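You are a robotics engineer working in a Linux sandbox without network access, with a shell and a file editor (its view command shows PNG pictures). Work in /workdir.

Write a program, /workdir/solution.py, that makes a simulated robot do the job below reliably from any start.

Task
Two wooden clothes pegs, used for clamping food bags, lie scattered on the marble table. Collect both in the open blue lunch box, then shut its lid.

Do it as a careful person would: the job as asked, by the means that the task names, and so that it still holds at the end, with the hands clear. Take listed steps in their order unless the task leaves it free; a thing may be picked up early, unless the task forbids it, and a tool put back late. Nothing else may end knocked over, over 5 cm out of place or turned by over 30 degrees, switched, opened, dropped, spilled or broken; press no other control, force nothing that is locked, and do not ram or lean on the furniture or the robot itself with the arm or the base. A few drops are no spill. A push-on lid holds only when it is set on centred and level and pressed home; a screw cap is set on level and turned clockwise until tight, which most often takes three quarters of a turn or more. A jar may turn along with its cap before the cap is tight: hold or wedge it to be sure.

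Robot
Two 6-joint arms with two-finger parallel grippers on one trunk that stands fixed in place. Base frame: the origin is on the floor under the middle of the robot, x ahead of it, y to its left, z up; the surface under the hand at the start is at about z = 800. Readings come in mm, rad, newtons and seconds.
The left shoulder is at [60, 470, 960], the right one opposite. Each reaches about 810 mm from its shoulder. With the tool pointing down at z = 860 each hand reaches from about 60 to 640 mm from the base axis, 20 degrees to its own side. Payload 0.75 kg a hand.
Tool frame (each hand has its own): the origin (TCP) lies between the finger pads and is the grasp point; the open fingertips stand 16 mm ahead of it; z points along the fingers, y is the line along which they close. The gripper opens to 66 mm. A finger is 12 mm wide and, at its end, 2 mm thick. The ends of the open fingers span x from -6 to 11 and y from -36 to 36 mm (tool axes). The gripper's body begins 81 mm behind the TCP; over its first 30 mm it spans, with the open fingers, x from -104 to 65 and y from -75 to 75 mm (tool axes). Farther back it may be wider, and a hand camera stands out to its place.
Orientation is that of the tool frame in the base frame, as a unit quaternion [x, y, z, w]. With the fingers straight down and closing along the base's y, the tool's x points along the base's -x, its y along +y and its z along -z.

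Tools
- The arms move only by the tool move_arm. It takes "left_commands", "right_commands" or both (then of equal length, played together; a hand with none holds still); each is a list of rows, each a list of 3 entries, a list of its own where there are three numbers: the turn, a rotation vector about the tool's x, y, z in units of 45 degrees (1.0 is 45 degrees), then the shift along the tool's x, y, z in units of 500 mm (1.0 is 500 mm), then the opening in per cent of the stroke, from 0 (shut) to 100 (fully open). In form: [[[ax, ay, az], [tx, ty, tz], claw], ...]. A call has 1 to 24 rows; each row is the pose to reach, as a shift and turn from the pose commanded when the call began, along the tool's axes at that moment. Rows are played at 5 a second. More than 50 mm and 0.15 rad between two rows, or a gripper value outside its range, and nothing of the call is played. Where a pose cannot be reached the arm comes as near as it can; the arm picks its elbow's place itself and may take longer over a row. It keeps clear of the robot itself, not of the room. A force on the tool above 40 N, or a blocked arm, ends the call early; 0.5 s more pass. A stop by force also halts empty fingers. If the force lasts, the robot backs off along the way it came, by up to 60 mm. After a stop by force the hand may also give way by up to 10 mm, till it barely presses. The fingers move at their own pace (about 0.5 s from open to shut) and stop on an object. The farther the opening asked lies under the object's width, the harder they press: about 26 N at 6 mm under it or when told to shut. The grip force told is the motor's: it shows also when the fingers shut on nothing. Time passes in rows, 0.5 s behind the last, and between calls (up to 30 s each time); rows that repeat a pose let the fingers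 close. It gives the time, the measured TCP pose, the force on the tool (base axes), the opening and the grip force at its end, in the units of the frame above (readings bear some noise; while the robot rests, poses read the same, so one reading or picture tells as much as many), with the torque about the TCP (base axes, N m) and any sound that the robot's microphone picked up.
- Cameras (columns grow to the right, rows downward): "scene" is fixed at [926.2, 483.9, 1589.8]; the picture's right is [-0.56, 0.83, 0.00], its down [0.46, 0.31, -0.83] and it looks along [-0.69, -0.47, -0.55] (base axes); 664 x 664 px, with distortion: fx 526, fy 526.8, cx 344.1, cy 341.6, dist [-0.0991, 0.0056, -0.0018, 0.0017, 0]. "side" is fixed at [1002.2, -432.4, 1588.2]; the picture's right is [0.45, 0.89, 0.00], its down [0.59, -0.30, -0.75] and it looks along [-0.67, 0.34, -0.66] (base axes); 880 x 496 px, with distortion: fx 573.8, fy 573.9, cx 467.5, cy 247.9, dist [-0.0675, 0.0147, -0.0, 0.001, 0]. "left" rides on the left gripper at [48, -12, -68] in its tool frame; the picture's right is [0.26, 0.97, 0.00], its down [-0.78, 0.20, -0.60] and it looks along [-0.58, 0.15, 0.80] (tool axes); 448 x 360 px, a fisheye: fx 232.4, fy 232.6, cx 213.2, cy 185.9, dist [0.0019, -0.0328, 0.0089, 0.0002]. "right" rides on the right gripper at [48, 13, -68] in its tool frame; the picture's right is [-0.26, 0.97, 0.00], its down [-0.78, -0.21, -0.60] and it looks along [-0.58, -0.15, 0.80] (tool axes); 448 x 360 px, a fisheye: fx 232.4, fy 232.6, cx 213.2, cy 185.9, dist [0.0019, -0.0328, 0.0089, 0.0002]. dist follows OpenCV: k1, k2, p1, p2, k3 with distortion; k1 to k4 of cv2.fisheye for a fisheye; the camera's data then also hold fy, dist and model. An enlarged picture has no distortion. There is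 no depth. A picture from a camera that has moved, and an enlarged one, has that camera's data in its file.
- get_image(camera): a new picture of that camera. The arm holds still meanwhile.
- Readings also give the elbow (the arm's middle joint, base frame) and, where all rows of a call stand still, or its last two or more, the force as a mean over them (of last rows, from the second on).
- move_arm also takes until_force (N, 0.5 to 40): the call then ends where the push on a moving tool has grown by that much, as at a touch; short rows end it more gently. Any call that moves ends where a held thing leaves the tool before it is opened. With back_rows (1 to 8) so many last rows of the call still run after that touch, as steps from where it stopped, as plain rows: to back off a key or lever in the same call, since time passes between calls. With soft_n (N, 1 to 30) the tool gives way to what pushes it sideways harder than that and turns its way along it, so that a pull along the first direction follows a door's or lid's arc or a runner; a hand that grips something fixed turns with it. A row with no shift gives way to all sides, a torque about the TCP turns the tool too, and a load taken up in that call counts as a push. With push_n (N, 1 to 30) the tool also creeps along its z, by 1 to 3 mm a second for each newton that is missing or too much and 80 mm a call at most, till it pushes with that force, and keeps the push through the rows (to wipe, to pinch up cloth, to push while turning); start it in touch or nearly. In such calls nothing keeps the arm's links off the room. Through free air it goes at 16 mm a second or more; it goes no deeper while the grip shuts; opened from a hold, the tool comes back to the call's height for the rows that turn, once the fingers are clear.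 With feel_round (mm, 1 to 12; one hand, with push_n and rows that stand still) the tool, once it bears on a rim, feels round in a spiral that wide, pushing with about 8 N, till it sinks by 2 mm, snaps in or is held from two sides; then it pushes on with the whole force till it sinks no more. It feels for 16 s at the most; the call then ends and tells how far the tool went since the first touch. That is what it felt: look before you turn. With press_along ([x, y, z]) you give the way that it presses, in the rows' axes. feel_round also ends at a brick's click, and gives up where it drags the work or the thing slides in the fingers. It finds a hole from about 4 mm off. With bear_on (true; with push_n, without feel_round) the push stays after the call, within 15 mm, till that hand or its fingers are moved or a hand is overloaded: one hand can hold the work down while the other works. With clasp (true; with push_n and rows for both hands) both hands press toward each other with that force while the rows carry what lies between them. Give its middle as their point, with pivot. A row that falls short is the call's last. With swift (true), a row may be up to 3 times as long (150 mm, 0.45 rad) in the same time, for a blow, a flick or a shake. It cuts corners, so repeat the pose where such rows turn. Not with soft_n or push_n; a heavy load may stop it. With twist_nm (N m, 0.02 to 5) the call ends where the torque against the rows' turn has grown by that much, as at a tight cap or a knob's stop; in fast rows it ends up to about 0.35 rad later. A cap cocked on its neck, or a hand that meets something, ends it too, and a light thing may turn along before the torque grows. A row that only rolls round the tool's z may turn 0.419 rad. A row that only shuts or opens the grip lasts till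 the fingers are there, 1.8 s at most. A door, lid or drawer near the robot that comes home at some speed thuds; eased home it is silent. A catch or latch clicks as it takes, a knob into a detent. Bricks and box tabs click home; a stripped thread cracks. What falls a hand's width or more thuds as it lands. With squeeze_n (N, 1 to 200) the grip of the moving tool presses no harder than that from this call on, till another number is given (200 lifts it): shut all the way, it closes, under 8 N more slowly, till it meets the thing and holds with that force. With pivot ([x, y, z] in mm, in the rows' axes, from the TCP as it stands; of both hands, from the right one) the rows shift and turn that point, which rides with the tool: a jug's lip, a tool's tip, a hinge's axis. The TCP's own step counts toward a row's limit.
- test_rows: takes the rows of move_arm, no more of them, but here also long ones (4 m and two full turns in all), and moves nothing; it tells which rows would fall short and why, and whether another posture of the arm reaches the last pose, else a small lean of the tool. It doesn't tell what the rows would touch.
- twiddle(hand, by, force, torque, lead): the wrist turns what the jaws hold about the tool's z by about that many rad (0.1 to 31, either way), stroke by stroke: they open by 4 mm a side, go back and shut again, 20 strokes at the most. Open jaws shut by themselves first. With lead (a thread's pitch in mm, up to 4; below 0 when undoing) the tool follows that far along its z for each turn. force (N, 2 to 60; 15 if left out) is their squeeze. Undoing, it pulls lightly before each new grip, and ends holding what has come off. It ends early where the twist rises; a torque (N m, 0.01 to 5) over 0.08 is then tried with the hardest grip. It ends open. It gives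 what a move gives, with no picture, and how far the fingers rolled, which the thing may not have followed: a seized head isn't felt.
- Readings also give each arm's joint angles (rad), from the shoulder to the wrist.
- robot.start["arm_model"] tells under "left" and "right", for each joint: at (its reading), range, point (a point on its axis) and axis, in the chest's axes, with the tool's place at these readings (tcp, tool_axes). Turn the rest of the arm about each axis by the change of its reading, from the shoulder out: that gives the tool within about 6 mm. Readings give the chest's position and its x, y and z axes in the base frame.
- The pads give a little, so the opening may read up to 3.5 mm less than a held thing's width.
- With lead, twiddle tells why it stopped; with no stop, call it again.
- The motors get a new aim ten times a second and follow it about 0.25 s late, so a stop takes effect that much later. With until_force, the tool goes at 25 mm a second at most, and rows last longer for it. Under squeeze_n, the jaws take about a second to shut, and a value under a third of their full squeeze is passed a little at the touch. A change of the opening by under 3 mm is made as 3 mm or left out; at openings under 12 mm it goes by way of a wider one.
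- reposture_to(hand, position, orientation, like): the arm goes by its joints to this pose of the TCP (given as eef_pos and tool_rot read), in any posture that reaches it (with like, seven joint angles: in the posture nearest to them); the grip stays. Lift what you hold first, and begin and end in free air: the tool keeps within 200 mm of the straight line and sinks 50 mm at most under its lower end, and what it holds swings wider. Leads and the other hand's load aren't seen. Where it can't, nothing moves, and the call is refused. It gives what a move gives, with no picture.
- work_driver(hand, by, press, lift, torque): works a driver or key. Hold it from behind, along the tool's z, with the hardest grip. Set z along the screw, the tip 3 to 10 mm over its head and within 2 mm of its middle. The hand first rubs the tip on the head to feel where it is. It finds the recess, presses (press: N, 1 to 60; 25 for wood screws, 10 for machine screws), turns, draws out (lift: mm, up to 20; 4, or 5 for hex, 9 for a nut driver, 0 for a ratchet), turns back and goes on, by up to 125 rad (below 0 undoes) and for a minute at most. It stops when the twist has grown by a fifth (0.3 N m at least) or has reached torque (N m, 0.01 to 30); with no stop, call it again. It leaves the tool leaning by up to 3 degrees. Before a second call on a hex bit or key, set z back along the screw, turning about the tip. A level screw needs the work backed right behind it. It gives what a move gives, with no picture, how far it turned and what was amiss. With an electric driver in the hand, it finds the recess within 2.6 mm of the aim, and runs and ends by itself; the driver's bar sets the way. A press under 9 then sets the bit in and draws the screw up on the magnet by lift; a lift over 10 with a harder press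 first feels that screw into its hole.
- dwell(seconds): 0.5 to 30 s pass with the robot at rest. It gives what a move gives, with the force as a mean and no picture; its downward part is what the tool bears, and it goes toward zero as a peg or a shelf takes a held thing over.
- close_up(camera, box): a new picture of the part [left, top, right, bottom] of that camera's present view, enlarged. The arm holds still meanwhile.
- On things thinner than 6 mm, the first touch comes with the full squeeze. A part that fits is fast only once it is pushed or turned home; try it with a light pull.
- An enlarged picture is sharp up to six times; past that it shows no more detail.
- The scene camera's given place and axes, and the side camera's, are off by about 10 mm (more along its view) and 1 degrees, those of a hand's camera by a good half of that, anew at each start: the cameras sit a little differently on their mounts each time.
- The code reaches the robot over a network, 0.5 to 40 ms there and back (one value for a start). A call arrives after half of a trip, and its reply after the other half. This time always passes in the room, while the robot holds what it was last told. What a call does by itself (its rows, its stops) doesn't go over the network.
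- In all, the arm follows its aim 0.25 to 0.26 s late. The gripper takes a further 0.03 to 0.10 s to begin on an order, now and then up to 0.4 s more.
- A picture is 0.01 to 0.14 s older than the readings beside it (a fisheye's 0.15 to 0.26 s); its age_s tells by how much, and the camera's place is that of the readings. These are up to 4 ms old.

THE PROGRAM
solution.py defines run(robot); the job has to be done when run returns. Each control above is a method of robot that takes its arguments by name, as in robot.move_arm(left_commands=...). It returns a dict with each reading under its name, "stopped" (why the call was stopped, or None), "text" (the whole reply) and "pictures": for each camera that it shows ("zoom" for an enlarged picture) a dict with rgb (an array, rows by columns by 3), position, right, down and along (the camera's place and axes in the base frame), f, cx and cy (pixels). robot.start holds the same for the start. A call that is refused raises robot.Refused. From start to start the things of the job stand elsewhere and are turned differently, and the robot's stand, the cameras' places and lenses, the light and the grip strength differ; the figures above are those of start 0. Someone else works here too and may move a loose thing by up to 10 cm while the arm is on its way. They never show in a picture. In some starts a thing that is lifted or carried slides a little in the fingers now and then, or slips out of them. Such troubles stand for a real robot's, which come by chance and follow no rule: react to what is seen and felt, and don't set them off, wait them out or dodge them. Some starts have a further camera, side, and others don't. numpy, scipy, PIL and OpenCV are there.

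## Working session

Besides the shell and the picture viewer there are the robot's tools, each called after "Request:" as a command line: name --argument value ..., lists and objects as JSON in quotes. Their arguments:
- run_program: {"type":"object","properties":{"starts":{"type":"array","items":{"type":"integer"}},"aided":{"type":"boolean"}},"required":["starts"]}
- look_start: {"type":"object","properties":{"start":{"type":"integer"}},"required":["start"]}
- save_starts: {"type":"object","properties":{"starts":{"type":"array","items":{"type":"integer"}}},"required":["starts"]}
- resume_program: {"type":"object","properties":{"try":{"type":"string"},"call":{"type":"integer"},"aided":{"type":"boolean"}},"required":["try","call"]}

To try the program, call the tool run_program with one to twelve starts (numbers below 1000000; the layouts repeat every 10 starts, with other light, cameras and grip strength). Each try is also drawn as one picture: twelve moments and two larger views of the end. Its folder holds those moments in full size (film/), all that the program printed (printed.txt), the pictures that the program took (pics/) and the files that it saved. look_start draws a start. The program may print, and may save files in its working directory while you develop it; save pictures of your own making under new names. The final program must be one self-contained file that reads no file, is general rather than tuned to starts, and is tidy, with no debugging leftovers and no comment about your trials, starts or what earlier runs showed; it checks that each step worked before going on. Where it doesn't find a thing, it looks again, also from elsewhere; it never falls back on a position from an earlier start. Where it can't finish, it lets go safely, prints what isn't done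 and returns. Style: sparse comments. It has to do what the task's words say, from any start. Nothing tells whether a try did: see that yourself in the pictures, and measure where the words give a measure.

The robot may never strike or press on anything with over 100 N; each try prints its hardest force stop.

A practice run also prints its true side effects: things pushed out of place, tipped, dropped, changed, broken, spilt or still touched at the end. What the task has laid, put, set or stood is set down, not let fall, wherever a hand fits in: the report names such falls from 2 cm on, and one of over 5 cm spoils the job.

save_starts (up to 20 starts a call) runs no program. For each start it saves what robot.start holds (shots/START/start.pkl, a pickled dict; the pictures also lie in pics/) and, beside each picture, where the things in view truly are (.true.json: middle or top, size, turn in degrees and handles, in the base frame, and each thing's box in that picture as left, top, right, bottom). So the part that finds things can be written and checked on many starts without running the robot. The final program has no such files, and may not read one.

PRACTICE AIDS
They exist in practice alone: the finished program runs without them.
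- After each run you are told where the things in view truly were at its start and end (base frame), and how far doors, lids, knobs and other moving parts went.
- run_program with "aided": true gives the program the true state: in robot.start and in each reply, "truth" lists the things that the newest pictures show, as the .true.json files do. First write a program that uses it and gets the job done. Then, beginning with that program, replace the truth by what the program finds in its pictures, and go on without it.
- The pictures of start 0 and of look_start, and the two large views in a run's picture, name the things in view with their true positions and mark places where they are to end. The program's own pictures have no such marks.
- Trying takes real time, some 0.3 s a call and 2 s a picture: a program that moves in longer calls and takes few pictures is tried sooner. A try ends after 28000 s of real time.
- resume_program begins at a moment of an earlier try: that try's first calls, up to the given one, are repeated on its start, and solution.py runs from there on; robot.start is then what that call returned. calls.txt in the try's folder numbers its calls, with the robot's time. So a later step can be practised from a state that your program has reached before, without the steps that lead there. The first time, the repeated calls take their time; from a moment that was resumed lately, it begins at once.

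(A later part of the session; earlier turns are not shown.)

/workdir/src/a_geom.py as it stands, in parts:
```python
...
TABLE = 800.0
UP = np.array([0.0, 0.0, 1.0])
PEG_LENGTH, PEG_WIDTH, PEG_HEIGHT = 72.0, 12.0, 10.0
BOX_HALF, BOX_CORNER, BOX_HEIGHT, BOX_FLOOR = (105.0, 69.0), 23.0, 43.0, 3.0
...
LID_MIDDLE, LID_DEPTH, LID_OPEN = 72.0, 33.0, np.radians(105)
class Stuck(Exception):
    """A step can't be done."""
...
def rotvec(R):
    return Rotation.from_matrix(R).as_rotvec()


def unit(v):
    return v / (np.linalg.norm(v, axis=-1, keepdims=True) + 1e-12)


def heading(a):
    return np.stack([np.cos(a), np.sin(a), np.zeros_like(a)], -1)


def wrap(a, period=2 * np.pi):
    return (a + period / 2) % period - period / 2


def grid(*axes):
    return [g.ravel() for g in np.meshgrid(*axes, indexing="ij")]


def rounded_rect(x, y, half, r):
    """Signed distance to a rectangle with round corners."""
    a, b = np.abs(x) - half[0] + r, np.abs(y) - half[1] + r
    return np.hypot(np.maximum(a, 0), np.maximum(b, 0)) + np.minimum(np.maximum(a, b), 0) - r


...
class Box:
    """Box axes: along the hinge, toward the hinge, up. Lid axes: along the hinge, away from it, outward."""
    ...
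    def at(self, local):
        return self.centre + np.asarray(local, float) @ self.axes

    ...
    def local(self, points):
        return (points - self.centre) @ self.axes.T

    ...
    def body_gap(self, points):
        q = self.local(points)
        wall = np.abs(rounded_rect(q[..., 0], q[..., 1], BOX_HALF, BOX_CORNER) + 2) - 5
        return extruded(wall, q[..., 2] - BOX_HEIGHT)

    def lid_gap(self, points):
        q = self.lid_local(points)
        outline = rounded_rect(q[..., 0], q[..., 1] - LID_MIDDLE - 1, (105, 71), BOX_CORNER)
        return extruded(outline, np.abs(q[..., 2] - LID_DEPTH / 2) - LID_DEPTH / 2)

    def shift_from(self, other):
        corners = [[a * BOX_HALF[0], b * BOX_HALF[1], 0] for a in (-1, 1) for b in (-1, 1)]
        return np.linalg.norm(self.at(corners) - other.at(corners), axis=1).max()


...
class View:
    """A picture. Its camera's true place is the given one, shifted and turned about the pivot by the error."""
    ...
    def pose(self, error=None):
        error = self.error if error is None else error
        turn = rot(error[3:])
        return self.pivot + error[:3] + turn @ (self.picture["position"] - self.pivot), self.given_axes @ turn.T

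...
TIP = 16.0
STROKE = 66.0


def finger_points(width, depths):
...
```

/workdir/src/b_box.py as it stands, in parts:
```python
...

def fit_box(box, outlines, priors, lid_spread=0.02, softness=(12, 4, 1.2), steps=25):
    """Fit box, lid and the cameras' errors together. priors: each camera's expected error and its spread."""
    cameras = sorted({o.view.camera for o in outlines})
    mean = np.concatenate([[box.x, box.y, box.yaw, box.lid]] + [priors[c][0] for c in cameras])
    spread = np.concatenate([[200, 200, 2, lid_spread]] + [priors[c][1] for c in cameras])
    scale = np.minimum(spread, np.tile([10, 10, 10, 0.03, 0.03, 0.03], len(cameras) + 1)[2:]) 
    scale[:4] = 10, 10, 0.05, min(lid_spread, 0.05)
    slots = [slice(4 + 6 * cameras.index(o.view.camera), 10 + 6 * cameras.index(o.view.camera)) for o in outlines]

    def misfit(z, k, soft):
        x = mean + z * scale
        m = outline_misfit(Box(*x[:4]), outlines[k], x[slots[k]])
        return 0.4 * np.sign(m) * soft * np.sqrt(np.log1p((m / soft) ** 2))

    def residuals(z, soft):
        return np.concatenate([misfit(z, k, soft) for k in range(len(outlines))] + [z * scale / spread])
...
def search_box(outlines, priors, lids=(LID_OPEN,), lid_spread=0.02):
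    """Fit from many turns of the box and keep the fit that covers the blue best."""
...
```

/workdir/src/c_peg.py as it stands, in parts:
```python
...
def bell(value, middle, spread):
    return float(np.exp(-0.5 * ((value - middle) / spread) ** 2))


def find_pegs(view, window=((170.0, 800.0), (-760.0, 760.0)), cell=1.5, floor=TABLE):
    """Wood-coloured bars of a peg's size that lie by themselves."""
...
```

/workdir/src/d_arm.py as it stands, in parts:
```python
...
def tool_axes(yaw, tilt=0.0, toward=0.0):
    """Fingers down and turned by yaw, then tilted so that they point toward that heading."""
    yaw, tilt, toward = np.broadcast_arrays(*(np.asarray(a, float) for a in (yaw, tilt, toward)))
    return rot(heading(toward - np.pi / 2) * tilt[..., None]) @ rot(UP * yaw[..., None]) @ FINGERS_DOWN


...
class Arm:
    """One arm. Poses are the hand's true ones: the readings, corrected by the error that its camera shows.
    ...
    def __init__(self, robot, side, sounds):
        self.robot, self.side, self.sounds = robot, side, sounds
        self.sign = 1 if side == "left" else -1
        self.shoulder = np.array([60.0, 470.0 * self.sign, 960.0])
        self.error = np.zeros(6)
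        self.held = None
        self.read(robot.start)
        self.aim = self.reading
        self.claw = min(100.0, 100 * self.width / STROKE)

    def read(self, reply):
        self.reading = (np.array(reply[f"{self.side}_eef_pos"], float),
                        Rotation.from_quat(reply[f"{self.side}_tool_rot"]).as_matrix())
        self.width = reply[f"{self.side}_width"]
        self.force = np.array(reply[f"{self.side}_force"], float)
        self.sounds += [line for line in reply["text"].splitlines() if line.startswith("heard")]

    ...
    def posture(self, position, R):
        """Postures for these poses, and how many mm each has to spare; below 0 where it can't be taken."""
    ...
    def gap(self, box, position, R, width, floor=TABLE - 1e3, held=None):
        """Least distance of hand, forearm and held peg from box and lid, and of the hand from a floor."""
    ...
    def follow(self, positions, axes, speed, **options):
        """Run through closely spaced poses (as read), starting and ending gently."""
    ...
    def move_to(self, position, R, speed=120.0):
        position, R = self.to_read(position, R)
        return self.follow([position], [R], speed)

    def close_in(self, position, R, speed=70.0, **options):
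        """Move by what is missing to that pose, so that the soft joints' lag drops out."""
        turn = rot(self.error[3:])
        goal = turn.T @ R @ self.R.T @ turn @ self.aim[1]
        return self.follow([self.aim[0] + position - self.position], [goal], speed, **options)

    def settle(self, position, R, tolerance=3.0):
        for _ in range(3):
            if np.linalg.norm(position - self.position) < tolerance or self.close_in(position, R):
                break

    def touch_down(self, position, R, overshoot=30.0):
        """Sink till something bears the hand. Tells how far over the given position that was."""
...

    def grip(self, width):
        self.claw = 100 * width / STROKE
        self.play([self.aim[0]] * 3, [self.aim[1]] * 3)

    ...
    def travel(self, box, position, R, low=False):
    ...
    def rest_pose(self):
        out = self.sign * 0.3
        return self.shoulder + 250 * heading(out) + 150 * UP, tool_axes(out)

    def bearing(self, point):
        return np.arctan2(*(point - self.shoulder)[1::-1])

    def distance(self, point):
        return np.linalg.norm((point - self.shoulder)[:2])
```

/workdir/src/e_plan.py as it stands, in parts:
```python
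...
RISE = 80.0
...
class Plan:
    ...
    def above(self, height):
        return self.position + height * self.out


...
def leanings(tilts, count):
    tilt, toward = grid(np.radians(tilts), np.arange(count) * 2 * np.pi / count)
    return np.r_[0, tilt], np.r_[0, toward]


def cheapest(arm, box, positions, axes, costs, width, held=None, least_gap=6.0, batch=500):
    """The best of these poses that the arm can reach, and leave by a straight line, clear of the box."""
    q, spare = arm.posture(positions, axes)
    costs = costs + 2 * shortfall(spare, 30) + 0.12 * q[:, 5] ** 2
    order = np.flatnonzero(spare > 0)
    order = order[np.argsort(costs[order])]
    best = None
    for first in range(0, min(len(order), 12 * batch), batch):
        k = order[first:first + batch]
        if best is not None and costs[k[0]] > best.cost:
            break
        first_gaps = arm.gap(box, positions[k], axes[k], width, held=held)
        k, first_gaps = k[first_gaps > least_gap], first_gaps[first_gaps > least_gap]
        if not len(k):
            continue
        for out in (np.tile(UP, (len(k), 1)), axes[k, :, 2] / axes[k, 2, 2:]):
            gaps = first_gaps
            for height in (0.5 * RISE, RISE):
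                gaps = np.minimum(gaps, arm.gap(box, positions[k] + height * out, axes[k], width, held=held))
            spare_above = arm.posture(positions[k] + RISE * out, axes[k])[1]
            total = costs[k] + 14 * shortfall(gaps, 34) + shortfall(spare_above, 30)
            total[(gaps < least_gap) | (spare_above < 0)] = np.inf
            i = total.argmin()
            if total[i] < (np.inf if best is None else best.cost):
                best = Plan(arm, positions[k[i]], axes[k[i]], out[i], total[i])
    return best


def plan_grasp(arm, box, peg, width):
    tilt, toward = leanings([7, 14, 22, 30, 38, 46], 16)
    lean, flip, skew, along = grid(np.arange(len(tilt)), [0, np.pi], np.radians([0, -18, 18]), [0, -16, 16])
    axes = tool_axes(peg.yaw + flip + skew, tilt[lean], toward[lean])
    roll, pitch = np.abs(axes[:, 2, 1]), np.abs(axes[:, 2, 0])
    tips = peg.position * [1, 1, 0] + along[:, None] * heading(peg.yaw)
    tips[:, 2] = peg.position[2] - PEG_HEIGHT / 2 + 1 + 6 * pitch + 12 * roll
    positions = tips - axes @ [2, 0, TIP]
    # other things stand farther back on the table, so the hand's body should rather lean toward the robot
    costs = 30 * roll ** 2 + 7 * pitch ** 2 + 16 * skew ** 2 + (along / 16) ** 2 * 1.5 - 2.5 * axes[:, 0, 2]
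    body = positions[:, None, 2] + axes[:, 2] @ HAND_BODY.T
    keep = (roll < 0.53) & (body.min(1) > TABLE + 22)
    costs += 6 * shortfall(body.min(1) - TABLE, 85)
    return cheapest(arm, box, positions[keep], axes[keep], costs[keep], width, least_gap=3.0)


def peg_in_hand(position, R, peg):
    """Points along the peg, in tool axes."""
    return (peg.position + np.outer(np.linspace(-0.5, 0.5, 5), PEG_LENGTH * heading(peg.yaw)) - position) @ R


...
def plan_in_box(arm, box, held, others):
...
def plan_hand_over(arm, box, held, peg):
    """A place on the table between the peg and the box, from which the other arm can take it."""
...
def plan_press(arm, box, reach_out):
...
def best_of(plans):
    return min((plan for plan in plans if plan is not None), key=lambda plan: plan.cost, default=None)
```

```bash
cd /workdir && cat dev.py t_plan.py t_hand.py; cat base0.py
```

```text
import pickle, glob, time, sys
src=''.join(open(f).read() for f in sorted(glob.glob('/workdir/src/*.py')))
exec(compile(src,'sol','exec'))
TR=pickle.load(open('/workdir/truth.pkl','rb'))
def finger_hulls(p,R,w): return tuple(np.split(p+finger_points(w,np.arange(0,90,5))@R.T,2))
def start_views(i):
    s=pickle.load(open(f'/workdir/shots/{i}/start.pkl','rb'))
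    return s,{c:View(c,p,np.array(s[c+'_eef_pos']) if c in('left','right') else p['position'],robot_parts=finger_hulls(np.array(s[c+'_eef_pos']),Rotation.from_quat(s[c+'_tool_rot']).as_matrix(),66) if c in('left','right') else ()) for c,p in s['pictures'].items()}
def true_box(T):
    b=[t for t in T if t['name']=='lunch box'][0]; l=[t for t in T if t['name']=='lunch box lid']
    return Box(b['centre'][0],b['centre'][1],np.radians(b['yaw']),np.radians(l[0]['now']) if l else LID_OPEN)
PRI={c:(np.zeros(6),np.array([7,7,7,.012,.012,.012]) if c in('scene','side') else np.array([7,7,7,.05,.05,.04])) for c in('scene','side','left','right')}
def draw(o,box):
    im=o.view.rgb[:,:,::-1].copy(); im=cv2.resize(im,None,fx=2,fy=2,interpolation=cv2.INTER_CUBIC)
    for p,f in zip(o.points,o.firm): cv2.circle(im,tuple((p*2+.5).round().astype(int)),1,(0,0,255) if f else (0,255,255),-1)
    for V in (box.at(BODY_SHAPE),box.on_lid(LID_SHAPE)):
        for p in o.view.project(V): cv2.circle(im,tuple((p*2+.5).round().astype(int)),1,(0,255,0),-1)
    if len(o.points):
        lo=np.maximum(o.points.min(0)*2-40,0).astype(int); n=int((np.ptp(o.points,axis=0)*2+80).max()); im=im[lo[1]:lo[1]+n,lo[0]:lo[0]+n]
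        im=cv2.copyMakeBorder(im,0,n-im.shape[0],0,n-im.shape[1],0)
    return im
from dev import *
class Fake:
    def __init__(s,st): s.start=st
def desc(p,box=None):
    if p is None: return 'None'
    z=p.R[:,2]; q,sp=p.arm.posture(p.position if hasattr(p,'position') else p.start,p.R)
    return f"{p.arm.side[0]} c{p.cost:.1f} tilt{np.degrees(np.arccos(-z[2])):.0f} rl{np.degrees(np.arcsin(abs(p.R[2,1]))):.0f} sp{sp:.0f} q{q[3:].round(1).tolist()}"
if __name__=='__main__':
  for i in range(10):
    s,V=start_views(i); box=true_box(TR[i]); arms=[Arm(Fake(s),n,[]) for n in('left','right')]
    if i==0:
        for a in arms: q,sp=a.posture(a.position,a.R); print(q.round(3),s[a.side+'_joint angles'],a.pose_at(q)[0]-a.position, abs(a.pose_at(q)[1]-a.R).max())
    print('==',i)
    for t in [t for t in TR[i] if t['name']=='clothes peg']:
        peg=Peg(np.array(t['centre']),np.radians(t['yaw']),72,1,True); t0=time.time()
        for a in arms:
            g=plan_grasp(a,box,peg,40)
            if g is None: continue
            held=peg_in_hand(g.position,g.R,peg); p=plan_in_box(a,box,held,[])
            print('  grasp',desc(g),'gap',a.gap(box,g.position,g.R,40).round(),'| put',desc(p),p and (box.local(p.position)[:2].round().tolist(),int(a.gap(box,p.position,p.R,28,held=held))),round(time.time()-t0,1))
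    t0=time.time(); k=best_of(plan_stroke(a,box) for a in arms)
    print('  stroke',desc(k),k and (box.lid_local(k.start+k.R@[2,0,16]).round().tolist(),(box.lid_axes@k.R[:,2]).round(2).tolist(),int((k.start+HAND_BODY@k.R.T)[:,2].min()-800)),round(time.time()-t0,1),'press',desc(best_of(plan_press(a,box,116) for a in arms)))
from dev import *
for d in sorted(glob.glob('runs/003_*')):
    s,log=pickle.load(open(d+'/log.pkl','rb')); tb=true_box(s['truth'])
    sc=[Outline(View(n,r['pictures'][n],r['pictures'][n]['position'])) for n,r in log if n=='scene' and n in r['pictures']]
    line={'left':[],'right':[]}
    for k,(n,r) in enumerate(log):
        if n not in('left','right'): continue
        pic=r['pictures'][n]; p0=s['pictures'][n]; R0=Rotation.from_quat(s[n+'_tool_rot']).as_matrix(); C0=np.array([p0['right'],p0['down'],p0['along']])@R0; R=np.array([pic['right'],pic['down'],pic['along']]).T@C0; tcp=pic['position']-R@R0.T@(p0['position']-s[n+'_eef_pos'])
        o=Outline(View(n,pic,tcp))
        b,er,c=fit_box(Box(tb.x+15,tb.y-15,tb.yaw),sc+[o],PRI); q=judged(b,sc+[o],er)
        e=er[n]; rel=np.array([b.x-tb.x-e[0],b.y-tb.y-e[1],-e[2]])
        line[n].append(f"{rel.round(0).astype(int).tolist()}{np.degrees(e[3:]).round(0).astype(int).tolist()}{o.firm.sum()}/{q:.2f}".replace(' ',''))
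        cv2.imwrite(f'v/h{d[-1]}_{k:02d}.png',draw(o,b))
    for n in line: print(d[-1],n[0],' '.join(line[n]))
import numpy as np, cv2, pickle, time
from scipy.spatial.transform import Rotation as Rot

UP = np.array([0., 0., 1.])
DOWN_R = np.diag([-1., 1., -1.])

def rotv(v): return Rot.from_rotvec(v).as_matrix()
def vrot(R): return Rot.from_matrix(R).as_rotvec()
def tool(yaw, tilt=0., az=0.):
    return rotv(tilt*np.array([np.sin(az), -np.cos(az), 0])) @ rotv([0,0,yaw]) @ DOWN_R

def project(pic, P):
    d = np.asarray(P, float) - pic['position']
    x, y, z = d @ pic['right'], d @ pic['down'], d @ pic['along']
    k = pic.get('dist')
    if pic.get('model') == 'fisheye':
        r = np.hypot(x, y) + 1e-9
        t = np.arctan2(r, z)
        s = t*(1+k[0]*t**2+k[1]*t**4+k[2]*t**6+k[3]*t**8)/r
        x, y = x*s, y*s
    else:
        x, y = x/z, y/z
        if k is not None:
            r2 = x*x+y*y
            s = 1+k[0]*r2+k[1]*r2**2+k[4]*r2**3
            x, y = x*s+2*k[2]*x*y+k[3]*(r2+2*x*x), y*s+k[2]*(r2+2*y*y)+2*k[3]*x*y
    return np.stack([pic['f']*x+pic['cx'], pic.get('fy', pic['f'])*y+pic['cy']], -1)

class Hand:
    def __init__(s, robot, name):
        s.robot, s.name = robot, name
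        s.read(robot.start); s.cp, s.cR = s.p.copy(), s.R.copy(); s.claw = 100
    def read(s, r):
        s.r = r
        s.p = np.array(r[s.name+'_eef_pos']); s.R = Rot.from_quat(r[s.name+'_tool_rot']).as_matrix()
        s.F = np.array(r[s.name+'_force']); s.w = r[s.name+'_width']
    def rows(s, poses, **kw):
        rows = [[list(vrot(s.cR.T@R)/(np.pi/4)), list(s.cR.T@(p-s.cp)/500), s.claw] for p, R in poses]
        r = s.robot.move_arm(**{s.name+'_commands': rows}, **kw)
        s.read(r)
        if r['stopped'] or 'short' in r['text']:
            print('STOP', extra(r))
            s.cp, s.cR = s.p.copy(), s.R.copy()
        else: s.cp, s.cR = np.array(poses[-1][0], float), poses[-1][1]
        return r
    def go(s, p, R=None, step=35, **kw):
        R = s.cR if R is None else R
        p = np.array(p, float); w = vrot(s.cR.T@R)
        n = int(max(1, np.ceil(np.linalg.norm(p-s.cp)/step), np.ceil(np.linalg.norm(w)/0.13)))
        poses = [(s.cp+(p-s.cp)*t, s.cR@rotv(w*t)) for t in np.arange(1, n+1)/n]
        for i in range(0, n, 24):
            r = s.rows(poses[i:i+24], **kw)
            if r['stopped']: break
        return r
    def grip(s, claw, **kw):
        s.claw = claw
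        return s.rows([(s.cp, s.cR)]*2, **kw)

def zoom_at(robot, pic, cam, P, pad=10):
    uv = project(pic, P); lo, hi = uv.min(0)-pad, uv.max(0)+pad
    H, W = pic['rgb'].shape[:2]
    return robot.close_up(camera=cam, box=[int(max(0,lo[0])), int(max(0,lo[1])), int(min(W,hi[0])), int(min(H,hi[1]))])

def truth(r, name): return [t for t in r['truth'] if t['name']==name]

def extra(r): return [x for x in r['text'].split('\n') if not x.startswith(('t:','left_','right_','chest','left joints','right joints'))]
```

```bash
cd /workdir && cat exp.py; cat runs/005_start6/printed.txt | head -60; cat runs/005_start6/calls.txt | head -20; python -c "
import pickle
TR=pickle.load(open('truth.pkl','rb'))
for t in TR[0]: print(t)
"; cat tile.py; ls runs/005_start6 runs/005_start6/film
```

```text
def run(robot):
    s = robot.start
    h = Hand(robot,'right'); log=[]
    b = truth(s,'lunch box')[0]
    c = np.array(b['centre']); c[2]=800
    yaw = np.radians(b['yaw']); u=np.array([np.cos(yaw),np.sin(yaw),0]); v=np.cross(UP,u)
    l=Hand(robot,'left'); l.go([280,470,1130])
    piv=c+71.3*v+44*UP
    def pt(a,al,n,uu=0):
        a=np.radians(a); return piv+al*(-np.cos(a)*v+np.sin(a)*UP)+n*(np.sin(a)*v+np.cos(a)*UP)+uu*u
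    S=np.array([60,-470,0]); az=np.arctan2(*(c-S)[1::-1])
    R=tool(np.arctan2(v[1],v[0]),0.45,az)
    h.grip(0)
    def show(tag,r):
        robot.get_image(camera='scene') if tag in (75,45,0) else None
        l=truth(r,'lunch box lid'); b=truth(r,'lunch box')
        print(tag,h.p.round(0),(h.cp-h.p).round(0),h.F,l and l[0]['now'],b and (b[0]['centre'],b[0]['yaw'],b[0]['tilt']),extra(r))
    p0=pt(105,110,55,20)-16*R[:,2]
    h.go([p0[0],p0[1],1060],R); show('over',h.go(p0,step=20))
    for a in range(100,-1,-5):
        show(a,h.go(pt(a,110,40,20)-16*R[:,2],step=5))
    for n in range(36,8,-4):
        r=h.go(pt(0,110,n,20)-16*R[:,2],step=2); show(('n',n),r)
    show('up',h.go(h.cp+[0,0,120]))
    h.go([280,-470,1130],tool(0))
    P = [c+a*u*115+bb*v+z*UP for a in(-1,1) for bb,z in ((-80,0),(-80,85),(80,0),(80,85))]
    for cam in ('scene','side'): zoom_at(robot,s['pictures'][cam],cam,P,15)
over [498. -44. 964.] [ -6.  -2. -14.] [18.9 15.8 16.5] 105.0 ([367.0, -124.0, 822.0], -50.0, 1) []
100 [479. -60. 956.] [-4. -1.  4.] [17.6 16.   7.7] 104.9 ([339.0, -135.0, 822.0], -54.0, 0) []
95 [472. -66. 956.] [-4. -1.  8.] [16.2 15.9  5.2] 103.8 ([333.0, -139.0, 822.0], -54.0, 0) []
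90 [464. -72. 961.] [-3. -1.  8.] [15.9 15.7  5.7] 99.4 ([333.0, -139.0, 822.0], -54.0, 0) []
85 [456. -79. 958.] [-3.  0. 13.] [15.9 14.9  1.9] 92.0 ([333.0, -139.0, 822.0], -54.0, 0) []
80 [448. -86. 960.] [-2.  0. 14.] [15.9 14.2  1.9] 87.3 ([333.0, -139.0, 822.0], -54.0, 0) []
75 [440. -93. 961.] [-2.  0. 14.] [14.6 13.5  2.2] 83.1 ([333.0, -139.0, 822.0], -54.0, 0) []
70 [432. -99. 962.] [-2. -0. 14.] [14.6 13.9  2.1] 79.0 ([333.0, -139.0, 822.0], -54.0, 0) []
65 [ 424. -105.  962.] [-2. -0. 13.] [14.6 12.8  0.9] 74.9 ([333.0, -139.0, 822.0], -54.0, 0) []
60 [ 416. -111.  962.] [-2. -0. 12.] [13.7 12.1  1.9] 70.7 ([333.0, -139.0, 822.0], -54.0, 0) []
55 [ 409. -119.  960.] [-2.  0. 12.] [12.8 12.6  1.8] 2.7 ([333.0, -139.0, 822.0], -54.0, 0) []
50 [ 402. -125.  958.] [-3.  0. 11.] [14.3 12.2  0.7] 2.3 ([333.0, -139.0, 822.0], -54.0, 0) []
45 [ 394. -131.  954.] [-2.  0. 11.] [13.3 11.3  0.9] 2.3 ([333.0, -139.0, 822.0], -54.0, 0) []
40 [ 387. -137.  950.] [-2.  0.  9.] [13.  11.5  0.6] 2.3 ([333.0, -139.0, 822.0], -54.0, 0) []
35 [ 381. -142.  945.] [-2.  0.  9.] [12.8 10.8  1.1] 2.3 ([333.0, -139.0, 822.0], -54.0, 0) []
30 [ 374. -148.  940.] [-2.  1.  9.] [11.  11.   0.6] 2.3 ([333.0, -139.0, 822.0], -54.0, 0) []
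25 [ 368. -152.  933.] [-2.  0.  8.] [11.5 11.   0.1] 2.3 ([333.0, -139.0, 822.0], -54.0, 0) []
20 [ 364. -157.  925.] [-2.  1.  9.] [11.8  9.7 -0.7] 2.3 ([333.0, -139.0, 822.0], -54.0, 0) []
15 [ 358. -161.  918.] [-2.  1.  8.] [11.8  9.7 -1.3] 2.3 ([333.0, -139.0, 822.0], -54.0, 0) []
10 [ 354. -165.  910.] [-2.  1.  7.] [10.9  9.2 -1.1] 2.3 ([333.0, -139.0, 822.0], -54.0, 0) []
5 [ 350. -168.  902.] [-2.  1.  5.] [10.9  9.5 -0.8] 2.3 ([333.0, -139.0, 822.0], -54.0, 0) []
0 [ 347. -170.  896.] [-2.  1.  2.] [9.4 6.8 0.7] 2.3 ([333.0, -139.0, 822.0], -54.0, 0) []
('n', 36) [ 348. -170.  896.] [-2.  1. -1.] [5.5 5.  4.6] 2.0 ([333.0, -139.0, 822.0], -54.0, 0) []
('n', 32) [ 349. -168.  896.] [-3. -1. -5.] [2.9 1.  7.5] 2.3 ([334.0, -139.0, 822.0], -54.0, 0) []
('n', 28) [ 349. -169.  894.] [-3. -1. -8.] [-0.8  0.  10.8] 1.5 ([334.0, -139.0, 822.0], -54.0, 0) []
('n', 24) [ 350. -168.  892.] [ -4.  -2. -10.] [ 0.3  1.  14.3] -0.0 ([334.0, -138.0, 822.0], -54.0, 0) ['heard: click']
('n', 20) [ 350. -167.  892.] [ -5.  -3. -14.] [-0.7 -1.9 17.2] -0.0 ([336.0, -137.0, 822.0], -54.0, 0) []
('n', 16) [ 352. -165.  892.] [ -6.  -4. -18.] [-1.5 -1.6 21.9] -0.0 ([337.0, -135.0, 822.0], -54.0, 0) []
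('n', 12) [ 353. -164.  892.] [ -7.  -5. -22.] [-1.4 -1.8 24.7] -0.0 ([338.0, -134.0, 821.0], -54.0, 0) []
up [ 346. -172.  978.] [-1.  2. 13.] [ 0.9 -1.4 -8.8] -0.0 ([334.0, -139.0, 822.0], -55.0, 0) []
1 3.2 s move_arm
2 4.5 s move_arm
3 6.8 s move_arm
4 8.5 s move_arm
5 10.0 s move_arm
6 11.2 s move_arm
7 12.3 s move_arm
8 13.4 s move_arm
9 14.5 s move_arm
10 15.6 s move_arm
11 15.7 s get_image
12 16.8 s move_arm
13 17.9 s move_arm
14 19.0 s move_arm
15 20.1 s move_arm
16 21.3 s move_arm
17 22.4 s move_arm
18 22.4 s get_image
19 23.5 s move_arm
20 24.7 s move_arm
{'name': 'clothes peg', 'centre': [404.0, -16.0, 805.0], 'size': [72.0, 12.0, 10.0], 'yaw': 146.0, 'tilt': 0, 'foot_top_z': [800.0, 810.0], 'box': [16, 73, 31, 100]}
{'name': 'lunch box', 'centre': [334.0, -299.0, 821.0], 'size': [210.0, 138.0, 43.0], 'yaw': 158.0, 'tilt': 0, 'foot_top_z': [800.0, 843.0], 'box': [-33, 32, 2, 104]}
{'name': 'clothes peg', 'centre': [435.0, -495.0, 805.0], 'size': [72.0, 12.0, 10.0], 'yaw': 129.0, 'tilt': 0, 'foot_top_z': [800.0, 810.0]}
{'name': 'lunch box lid', 'centre': [291.0, -403.0, 910.0], 'handles': [[291.0, -404.0, 981.0]], 'moves': 'turns', 'axis': [0.93, -0.38, 0.0], 'pivot': [307.0, -365.0, 844.0], 'now': 105.0, 'shut_open': [0.0, 105.0]}
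{'name': 'dial', 'centre': [570.0, 420.0, 848.0], 'moves': 'turns', 'axis': [0.0, 0.0, -1.0], 'pivot': [570.0, 420.0, 839.0], 'now': 0.0, 'shut_open': [0.0, 355.0], 'box': [154, 177, 183, 206]}
{'name': 'banana', 'centre': [550.0, 580.0, 819.0], 'size': [175.0, 62.0, 38.0], 'yaw': -78.0, 'tilt': 0, 'foot_top_z': [800.0, 838.0], 'box': [203, 182, 277, 208]}
{'name': 'kitchen timer', 'centre': [570.0, 420.0, 817.0], 'size': [62.0, 62.0, 34.0], 'yaw': -102.0, 'tilt': 0, 'foot_top_z': [800.0, 834.0], 'box': [157, 169, 186, 190]}
import sys, cv2, numpy as np, os
out=sys.argv[1]; cols=int(sys.argv[2]); W=int(sys.argv[3])
ims=[]
for f in sys.argv[4:]:
    im=cv2.imread(f)
    im=cv2.resize(im,(W,int(W*im.shape[0]/im.shape[1])),interpolation=cv2.INTER_AREA if W<im.shape[1] else cv2.INTER_CUBIC)
    cv2.putText(im,os.path.basename(f)[:-4],(5,18),0,0.55,(0,255,255),1)
    ims.append(im)
H=max(i.shape[0] for i in ims)
ims=[cv2.copyMakeBorder(i,0,H-i.shape[0],0,0,0) for i in ims]
while len(ims)%cols: ims.append(ims[0]*0)
cv2.imwrite(out,np.vstack([np.hstack(ims[i:i+cols]) for i in range(0,len(ims),cols)]))
runs/005_start6:
calls.txt
film
film.png
pics
printed.txt
solution.py

runs/005_start6/film:
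00_0s.png
01_7s.png
02_12s.png
03_12s.png
04_16s.png
05_21s.png
06_22s.png
07_28s.png
08_32s.png
09_32s.png
10_38s.png
11_43s.png
```

View /workdir/start0/pics/000_side.png

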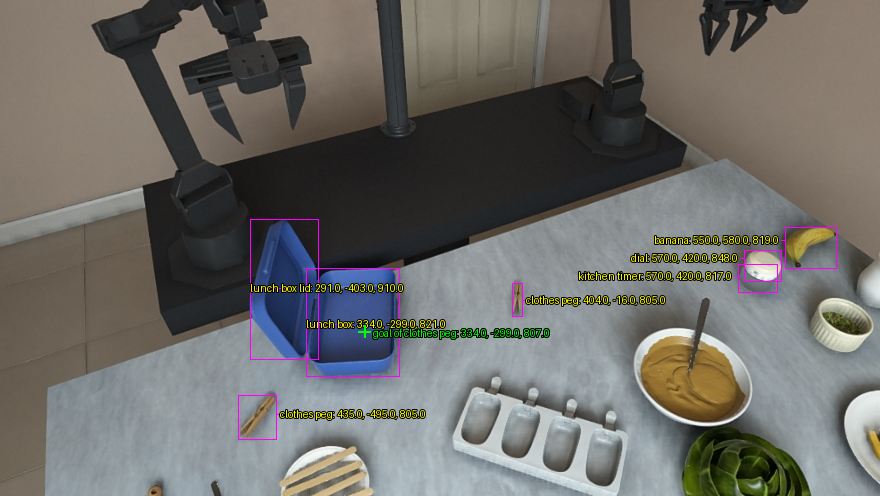

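```bash
cd /workdir && python - <<'EOF'
import re
p='src/e_plan.py'; s=open(p).read()
s=s.replace('''def cheapest(arm, box, positions, axes, costs, width, held=None, least_gap=6.0, batch=500):''','''def cheapest(arm, box, positions, axes, costs, width, held=None, least_gap=6.0, rise=RISE, batch=500):''')
s=s.replace("for height in (0.5 * RISE, RISE):","for height in (0.5 * rise, rise):")
s=s.replace("spare_above = arm.posture(positions[k] + RISE * out, axes[k])[1]","spare_above = arm.posture(positions[k] + rise * out, axes[k])[1]")
s=s.replace('''def plan_grasp(''','''def plan_look(arm, box, target, distance, spots):
    """A pose from which the hand's camera has the target in its view and the box hides few of the spots."""
    tilt, toward = leanings([12, 24, 36, 48], 12)
    lean, turn, far = grid(np.arange(len(tilt)), np.radians([0, -35, 35, -70, 70]), [1, 0.85, 1.15, 1.3])
    axes = tool_axes(arm.bearing(target) + turn, tilt[lean], toward[lean])
    positions = target - distance * far[:, None] * (axes @ unit(np.array([-0.12, 0, 1])))
    eyes = (positions + axes @ CAMERA)[:, None, None]
    lines = spots[:, None] + np.linspace(0.05, 0.75, 15)[:, None] * (eyes - spots[:, None])
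    hidden = (np.minimum(box.lid_gap(lines), box.body_gap(lines) + 2) < 0).any(2).mean(1)
    costs = 20 * hidden + 2 * tilt[lean] ** 2 + 12 * (far - 1) ** 2
    keep = positions[:, 2] > TABLE + 170
    return cheapest(arm, box, positions[keep], axes[keep], costs[keep], STROKE, least_gap=30.0, rise=0.0)


def plan_grasp(''')
s=s.replace('''    """Points along the peg, in tool axes."""
    return (peg.position + np.outer(np.linspace(-0.5, 0.5, 5), PEG_LENGTH * heading(peg.yaw)) - position) @ R
''','''    """Points along the peg, in tool axes, once the fingers have drawn it into their plane."""
    along = unit(np.cross(R[:, 1], UP))
    return (peg.position + np.outer(np.linspace(-0.5, 0.5, 5), PEG_LENGTH * along) - position) @ R * [1, 0, 1]
''')
open(p,'w').write(s)
p='src/a_geom.py'; s=open(p).read()
s=s.replace('''STROKE = 66.0
''','''STROKE = 66.0
CAMERA = np.array([48.0, 0.0, -68.0])
''')
open(p,'w').write(s)
p='src/b_box.py'; s=open(p).read()
s=s.replace("def fit_box(box, outlines, priors, lid_spread=0.02, softness=(12, 4, 1.2), steps=25):","def fit_box(box, outlines, priors, lid_spread=0.02, softness=(12, 4, 1.2), steps=25, box_spread=200.0):")
s=s.replace("[[200, 200, 2, lid_spread]]","[[box_spread, box_spread, box_spread / 100, lid_spread]]")
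s=s.replace('''    scale = np.minimum(spread, np.tile([10, 10, 10, 0.03, 0.03, 0.03], len(cameras) + 1)[2:]) 
    scale[:4] = 10, 10, 0.05, min(lid_spread, 0.05)
''','''    scale = np.minimum(spread, [10, 10, 0.05, 0.05] + [10, 10, 10, 0.03, 0.03, 0.03] * len(cameras))
''')
open(p,'w').write(s)
p='src/d_arm.py'; s=open(p).read()
s=s.replace('''        self.held = None
        self.read(robot.start)''','''        self.calibrated = False
        self.held = None
        self.read(robot.start)''')
s=s.replace('''    def grip(self, width):''','''    def wait(self):
        self.read(self.robot.dwell(seconds=0.5))

    def grip(self, width):''')
open(p,'w').write(s)
EOF
cat > src/f_job.py <<'EOF'


# ---------------------------------------------------------------- the job

PEG_COUNT = 2
GRASP_WIDTH, RELEASE_WIDTH = 42.0, 28.0
HAND_OVER_COST = 14.0
NEARLY_SHUT = np.radians(12)

FIXED_SPREAD = np.array([7, 7, 7, 0.012, 0.012, 0.012])
HAND_SPREAD = np.array([7, 7, 7, 0.05, 0.05, 0.04])


class Job:
    def __init__(self, robot):
        self.robot = robot
        self.sounds = []
        self.arms = {side: Arm(robot, side, self.sounds) for side in ("left", "right")}
        self.fixed = [c for c in ("scene", "side") if c in robot.start["pictures"]]
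        self.priors = {c: (np.zeros(6), FIXED_SPREAD) for c in self.fixed}
        self.box = Box(5e3, 0, 0)
        self.box_known = False
        self.lid_touched = False
        self.in_box = []
        self.released = 0
        self.not_pegs = []
        self.last_grasp = None

    # ---- looking

    def view(self, camera, picture=None):
        arm = self.arms.get(camera)
        if picture is None:
            if arm:
                arm.wait()
            picture = self.robot.get_image(camera=camera)["pictures"][camera]
        if arm:
            return View(camera, picture, arm.reading[0], arm.error, arm.parts(True))
        parts = [part for other in self.arms.values() for part in other.parts(False)]
        return View(camera, picture, np.array(picture["position"]), self.priors[camera][0], parts)

    def look(self, arm=None):
        """New pictures, from which the box and the arm's error are brought up to date."""
        views = [self.view(c) for c in ([arm.side] if arm else []) + self.fixed]
        self.locate_box(views)
        return views

    def locate_box(self, views):
        outlines = [o for o in map(Outline, views) if o.firm.sum() >= 15]
        if not outlines:
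            return
        priors = dict(self.priors)
        priors.update({side: (arm.error, HAND_SPREAD * (0.4 if arm.calibrated else 1)) for side, arm in self.arms.items()})
        lids = [self.box.lid, LID_OPEN - 0.4, 0.04] if self.lid_touched else [LID_OPEN]
        lid_spread = 1.0 if self.lid_touched else 0.02
        fits = []
        if self.box_known:
            fits = [fit_box(replace(self.box, lid=lid), outlines, priors, lid_spread)[:2] for lid in lids]
        shares = [judged(box, outlines, errors) for box, errors in fits]
        if max(shares, default=0) < 0.88:
            fits.append(search_box(outlines, priors, lids, lid_spread))
            shares.append(judged(fits[-1][0], outlines, fits[-1][1]))
        box, errors = fits[np.argmax(shares)]
        if judged(box, outlines, errors) < 0.6:
            return
        if box.lid < NEARLY_SHUT:
            box.yaw = self.box.yaw + wrap(box.yaw - self.box.yaw, np.pi)
        self.box, self.box_known = box, True
        for camera, error in errors.items():
            if camera in self.arms:
                self.arms[camera].error = error
        self.last_errors = errors

    def floor_spots(self):
        u, v = grid([-70, 0, 70], [-35, 0, 35])
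        return self.box.at(np.c_[u, v, np.full(len(u), 8)])

    def look_at(self, arm, target, distance, spots):
        plan = plan_look(arm, self.box, target, distance, spots)
        if plan is None:
            return None
        self.make_way(arm)
        arm.travel(self.box, plan.position, plan.R)
        return self.look(arm)

    def look_at_box(self, arm):
        views = self.look_at(arm, self.box.at([0, 15, 40]), 270.0, self.floor_spots())
        if views and arm.side in self.last_errors:
            if not any(other.calibrated for other in self.arms.values()):
                self.priors = {c: (self.last_errors[c], FIXED_SPREAD / 12) if c in self.last_errors else self.priors[c]
                               for c in self.fixed}
            arm.calibrated = True
        return views

    def by_distance(self, point):
        return sorted(self.arms.values(), key=lambda arm: arm.distance(point))

    def sweep(self, places):
        """Look over these places on the table, one after another, from above."""
        for place in places:
            for arm in self.by_distance(place):
                views = self.look_at(arm, place, 230.0, place + [[0, 0, 5], [35, 0, 5], [-35, 0, 5], [0, 35, 5], [0, -35, 5]])
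                if views:
                    yield views
                    break

    def find_box(self):
        self.locate_box([self.view(c, picture) for c, picture in self.robot.start["pictures"].items()])
        looks = self.sweep(np.array([[420.0, y, TABLE + 90] for y in (-200, 200, -480, 480)]))
        while not self.box_known:
            if next(looks, None) is None:
                raise Stuck("the lunch box was not found")
        any(self.look_at_box(arm) for arm in self.by_distance(self.box.centre))

    def is_in_box(self, point):
        q = self.box.local(point)
        return rounded_rect(q[0], q[1], BOX_HALF, BOX_CORNER) < 0

    def loose_pegs(self, views):
        """Sightings outside the box, the likeliest first. A hand's camera counts for less from afar."""
        pegs = []
        for view in views:
            for peg in find_pegs(view):
                if view.on_hand:
                    peg.likeness *= bell(max(np.linalg.norm(peg.position - view.pivot), 330), 330, 130)
                if not self.is_in_box(peg.position) and all(np.linalg.norm(peg.position - p) > 30 for p in self.not_pegs):
                    pegs.append(peg)
        return sorted(pegs, key=lambda peg: -peg.likeness)

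    def find_peg(self):
        pegs = self.loose_pegs(self.look())
        behind_box = [self.box.centre + 170 * unit((self.box.centre - self.cameras_at()) * [1, 1, 0]), self.box.at([0, 170, 0])]
        looks = self.sweep(behind_box + [np.array([410.0, y, TABLE]) for y in (-520, -260, 0, 260, 520)])
        while not pegs or pegs[0].likeness < 0.8:
            views = next(looks, None)
            if views is None:
                break
            pegs = sorted(pegs + self.loose_pegs(views), key=lambda peg: -peg.likeness)
        return pegs[0] if pegs and pegs[0].likeness > 0.25 else None

    def cameras_at(self):
        return np.mean([self.robot.start["pictures"][c]["position"] for c in self.fixed], axis=0)

    def sight(self, view, peg, reach):
        """The peg as the hand's camera shows it from close by."""
        x, y, _ = peg.position
        pegs = find_pegs(view, ((x - reach - 60, x + reach + 60), (y - reach - 60, y + reach + 60)), 1.0)
        pegs = [p for p in pegs if p.whole and p.likeness > 0.4 and not self.is_in_box(p.position)
                and np.linalg.norm(p.position - peg.position) < reach]
        return min(pegs, key=lambda p: np.linalg.norm(p.position - peg.position), default=None)

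    def count_in_box(self, arm):
        views = self.look_at_box(arm) or self.look()
        x, y, _ = self.box.centre
        window = ((x - 150, x + 150), (y - 150, y + 150))
        seen = [[p for p in find_pegs(view, window, 1.0, TABLE + BOX_FLOOR) if self.is_in_box(p.position)] for view in views]
        pegs = max(seen, key=len)
        self.in_box = [(self.box.local(p.position), p.yaw - self.box.yaw) for p in pegs]

    def pegs_in_box(self):
        return [Peg(self.box.at(place), yaw + self.box.yaw, PEG_LENGTH, 1.0, True) for place, yaw in self.in_box]

    # ---- moving

    def park(self, arm):
        position, R = arm.rest_pose()
        if np.linalg.norm(arm.position - position) > 40:
            arm.travel(self.box, position, R)

    def make_way(self, arm):
        for other in self.arms.values():
            if other is not arm:
                self.park(other)

    def take_turn(self, arm):
        self.make_way(arm)
        if not arm.calibrated:
            self.look_at_box(arm)

    # ---- pegs

    def choose_grasp(self, peg):
        plans = []
        for arm in self.arms.values():
            grasp = plan_grasp(arm, self.box, peg, GRASP_WIDTH)
            if grasp:
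                put = plan_in_box(arm, self.box, peg_in_hand(grasp.position, grasp.R, peg), self.pegs_in_box())
                plans.append(replace(grasp, cost=grasp.cost + min(put.cost if put else np.inf, HAND_OVER_COST)))
        return best_of(plans)

    def pick(self, peg):
        """Tells the arm that holds the peg now, if any does."""
        plan = self.choose_grasp(peg)
        if plan is None:
            self.not_pegs.append(peg.position)
            return None
        arm = plan.arm
        self.take_turn(arm)
        for _ in range(4):
            arm.travel(self.box, plan.above(RISE), plan.R)
            arm.grip(GRASP_WIDTH)
            seen = self.sight(self.look(arm)[0], peg, 130)
            plan, before = seen and plan_grasp(arm, self.box, seen, GRASP_WIDTH), plan
            if plan is None:
                return None
            peg = seen
            if np.linalg.norm(plan.above(RISE) - before.above(RISE)) < 35 and np.linalg.norm(rotvec(plan.R.T @ before.R)) < 0.3:
                break
        else:
            return None
        arm.close_in(plan.above(RISE - 15), plan.R)
        arm.close_in(plan.above(32), plan.R)
        seen = self.sight(self.view(arm.side), peg, 22)
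        if seen is None or abs(wrap(seen.yaw - peg.yaw, np.pi)) > 0.3:
            arm.move_to(plan.above(RISE), plan.R)
            return None
        plan.position = plan.position + seen.position - peg.position
        arm.close_in(plan.above(18), plan.R)
        height = arm.touch_down(plan.position, plan.R)
        arm.grip(0)
        if 5 < arm.width < 18:
            arm.held = peg_in_hand(arm.position - height * UP, arm.R, seen)
            self.last_grasp = plan
        else:
            arm.grip(GRASP_WIDTH)
        arm.move_to(plan.above(RISE), plan.R, 80.0)
        return arm if arm.held is not None else None

    def set_down(self, plan):
        """From over the plan's pose. Tells whether the peg was laid there."""
        arm = plan.arm
        arm.settle(plan.above(RISE - 10), plan.R)
        arm.close_in(plan.above(45), plan.R)
        arm.close_in(plan.above(22), plan.R)
        if arm.touch_down(plan.position, plan.R) < 20:
            arm.held = None
            arm.grip(RELEASE_WIDTH)
        arm.move_to(plan.above(RISE), plan.R, 70.0)
        return arm.held is None

    def deliver(self, arm, peg):
        plan = None
        for _ in range(5):
            if plan is None:
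                plan = plan_in_box(arm, self.box, arm.held, self.pegs_in_box())
                into_box = plan is not None and plan.cost <= HAND_OVER_COST + 3
                plan = plan if into_box else plan_hand_over(arm, self.box, arm.held, peg) or plan
                if plan is None:
                    break
            before = self.box
            arm.travel(self.box, plan.above(RISE), plan.R, low=True)
            self.look(arm)
            if self.box.shift_from(before) < 10 and self.set_down(plan):
                self.released += self.is_in_box(plan.position)
                return
            plan = None
        raise Stuck("found no way to set the peg down in the box")

    def collect(self):
        for _ in range(14):
            peg = self.find_peg()
            if peg is None:
                break
            try:
                arm = self.pick(peg)
                if arm is None:
                    continue
                self.deliver(arm, peg)
            except Slipped:
                arm = next(a for a in self.by_distance(peg.position))
            self.count_in_box(arm)
            if len(self.in_box) >= PEG_COUNT:
                return
        if self.released < PEG_COUNT:
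            raise Stuck("a peg was not found or could not be picked up")

    # ---- the lid

    def approach(self, planner, entry):
        """Bring a shut hand to the best plan's entry, again if the box has moved meanwhile."""
        for _ in range(4):
            plan = best_of(planner(arm, self.box) for arm in self.arms.values())
            if plan is None:
                break
            before = self.box
            self.take_turn(plan.arm)
            plan.arm.grip(0)
            if self.box.shift_from(before) < 10:
                plan.arm.travel(self.box, entry(plan), plan.R)
                self.look(plan.arm)
                if self.box.shift_from(before) < 10:
                    return plan
        raise Stuck("the lid is out of reach")

    def swing_lid(self):
        stroke = self.approach(plan_stroke, lambda plan: plan.entry)
        arm = stroke.arm
        arm.close_in((stroke.entry + stroke.start) / 2, stroke.R)
        arm.settle(stroke.start, stroke.R)
        self.lid_touched = True
        arm.follow(arm.aim[0] + stroke.arc - arm.position, [arm.aim[1]] * len(stroke.arc), 45.0)
        arm.move_to(stroke.arc[-1] + 50 * UP, stroke.R)
        self.look()

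    def clicked(self):
        return any("click" in sound for sound in self.sounds)

    def press_lid(self, reach_out):
        plan = self.approach(lambda arm, box: plan_press(arm, box, reach_out), lambda plan: plan.position + RISE * UP)
        arm = plan.arm
        arm.close_in(plan.position + 45 * UP, plan.R)
        arm.close_in(plan.position + 20 * UP, plan.R)
        arm.touch_down(plan.position, plan.R)
        for _ in range(14):
            if self.clicked() or arm.force[2] > 36 or arm.follow([arm.aim[0] - 4 * UP], [arm.aim[1]], 15.0):
                break
        arm.move_to(arm.position + RISE * UP, plan.R, 70.0)
        self.look()

    def shut(self):
        self.sounds.clear()
        reaches = [114.0, 122.0, 106.0, 122.0]
        for _ in range(8):
            if self.box.lid > NEARLY_SHUT:
                self.swing_lid()
            elif self.clicked():
                return
            elif reaches:
                self.press_lid(reaches.pop(0))
        raise Stuck("the lid is not shut" if self.box.lid > NEARLY_SHUT else "the lid is down but did not click")

    def leave(self):
        for arm in self.arms.values():
            try:
                if arm.held is not None:
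                    arm.travel(self.box, self.last_grasp.above(RISE), self.last_grasp.R, low=True)
                    self.set_down(self.last_grasp)
                self.park(arm)
            except (Stuck, Slipped, self.robot.Refused):
                print(f"The {arm.side} arm could not be drawn back.")


def run(robot):
    job = Job(robot)
    left_to_do = "the pegs are not both in the box and the lid is open"
    try:
        job.find_box()
        job.collect()
        left_to_do = "the pegs are in the box, but its lid is not shut tight"
        job.shut()
        print("Both pegs are in the lunch box and its lid is shut.")
    except (Stuck, robot.Refused) as reason:
        print(f"Not done: {left_to_do} ({reason}).")
    job.leave()
EOF
cat > debug.py <<'EOF'


# ======== development trace
import time as _time, pickle as _pickle
_S = {"truth": None, "t": 0, "n": 0, "views": []}
_run = run
def _r(x, n=0): return np.round(np.asarray(x, float), n).tolist() if n else np.round(np.asarray(x, float)).astype(int).tolist()
def _log(*a): print(f"[{_S['n']}|{_S['t']:.0f}]", *a)
def _tr(name): return [t for t in (_S["truth"] or []) if t["name"] == name]
class _Robot:
    def __init__(s, robot): s.r, s.start, s.Refused = robot, robot.start, robot.Refused; _S["truth"] = robot.start.get("truth")
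    def __getattr__(s, name):
        def call(**kw):
            reply = getattr(s.r, name)(**kw); _S["n"] += 1
            _S["t"] = reply.get("t", _S["t"]); _S["truth"] = reply.get("truth", _S["truth"])
            extra = [x for x in reply["text"].split("\n") if not x.startswith(("t:", "left_", "right_", "chest", "left joints", "right joints"))]
            if name == "move_arm" and extra: _log("   reply", extra)
            return reply
        return call
def _trace(cls, name, before=None, after=None):
    f = getattr(cls, name)
    def g(self, *a, **k):
        if before: _log(name, before(self, *a, **k))
        t0 = _time.process_time(); out = f(self, *a, **k)
        if after: _log(name, "->", after(self, out, *a, **k))
        return out
    setattr(cls, name, g)
def _peg(p):
    if p is None: return None
    s = f"{_r(p.position[:2])} {np.degrees(p.yaw) % 180:.0f} L{p.length:.0f} k{p.likeness:.2f}"
    t = sorted(_tr("clothes peg"), key=lambda t: np.linalg.norm(p.position - t["centre"]))
    return s + (f" err{_r(p.position - t[0]['centre'])} {np.degrees(wrap(p.yaw - np.radians(t[0]['yaw']), np.pi)):.0f}" if t else "")
def _plan(p):
    if p is None: return None
    pos = p.position if hasattr(p, "position") else p.start
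    return f"{p.arm.side} {_r(pos)} c{p.cost:.1f} tilt{np.degrees(np.arccos(-p.R[2, 2])):.0f} roll{np.degrees(np.arcsin(abs(p.R[2, 1]))):.0f}"
_judged = judged
def judged(box, outlines, errors):
    _S["share"] = _judged(box, outlines, errors); _S["firm"] = {o.view.camera: int(o.firm.sum()) for o in outlines}
    return _S["share"]
def _box(job, out, views):
    b = job.box; s = f"{_r([b.x, b.y, np.degrees(b.yaw), np.degrees(b.lid)])} q{_S.get('share', 0):.2f} {_S.get('firm')}"
    t, l = _tr("lunch box"), _tr("lunch box lid")
    if t: s += f" true{_r(t[0]['centre'][:2] + [t[0]['yaw']])} {l and l[0]['now']}"
    for v in views:
        if v.on_hand: s += f" {v.camera}{_r(job.arms[v.camera].error[:3])}{_r(np.degrees(job.arms[v.camera].error[3:]), 1)}"
    return s
def _keep(job, out, *a):
    _S["views"].append((_S["n"], out, job.box, _S["truth"]))
_view = Job.view
def view(self, *a):
    out = _view(self, *a); _keep(self, out); return out
Job.view = view
_trace(Job, "locate_box", None, _box)
_trace(Job, "find_peg", None, lambda j, o: _peg(o))
_trace(Job, "sight", None, lambda j, o, *a: _peg(o))
_trace(Job, "choose_grasp", None, lambda j, o, *a: _plan(o))
_trace(Job, "pick", None, lambda j, o, *a: (o and (o.side, o.width, _r(o.held[2]), _r(o.position)), [t["centre"] for t in _tr("clothes peg")]))
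_trace(Job, "set_down", lambda j, p: (_plan(p), _r(j.box.local(p.position)), _r(p.arm.gap(j.box, p.position, p.R, 28, held=p.arm.held))), lambda j, o, p: (o, [(t["centre"], t["tilt"]) for t in _tr("clothes peg")]))
_trace(Job, "count_in_box", None, lambda j, o, a: [(_r(p), _r(np.degrees(y))) for p, y in j.in_box])
_trace(Job, "approach", None, lambda j, o, *a: _plan(o))
_trace(Job, "press_lid", None, lambda j, o, *a: j.sounds)
_trace(Arm, "touch_down", None, lambda a, o, p, R: (round(o, 1), _r(a.position - p), _r(a.force)))
_trace(Arm, "travel", None, lambda a, o, b, p, R, low=False: (a.side, _r(p), "off", _r(a.position - p), _r(np.degrees(rotvec(a.R @ R.T)))))
def run(robot):
    try: _run(_Robot(robot))
    finally:
        _pickle.dump([(n, dict(camera=v.camera, picture=v.picture, pivot=v.pivot, error=v.error, robot_parts=v.robot_parts), (b.x, b.y, b.yaw, b.lid), t) for n, v, b, t in _S["views"]], open("views.pkl", "wb"))
EOF
cat > build.sh <<'EOF'
#!/bin/bash
cd /workdir
if [ "$1" = final ]; then cat src/*.py > solution.py; else cat src/*.py debug.py > solution.py; fi
python -m py_compile solution.py && wc -l solution.py
EOF
chmod +x build.sh; ./build.sh
```

```text
1339 solution.py
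```

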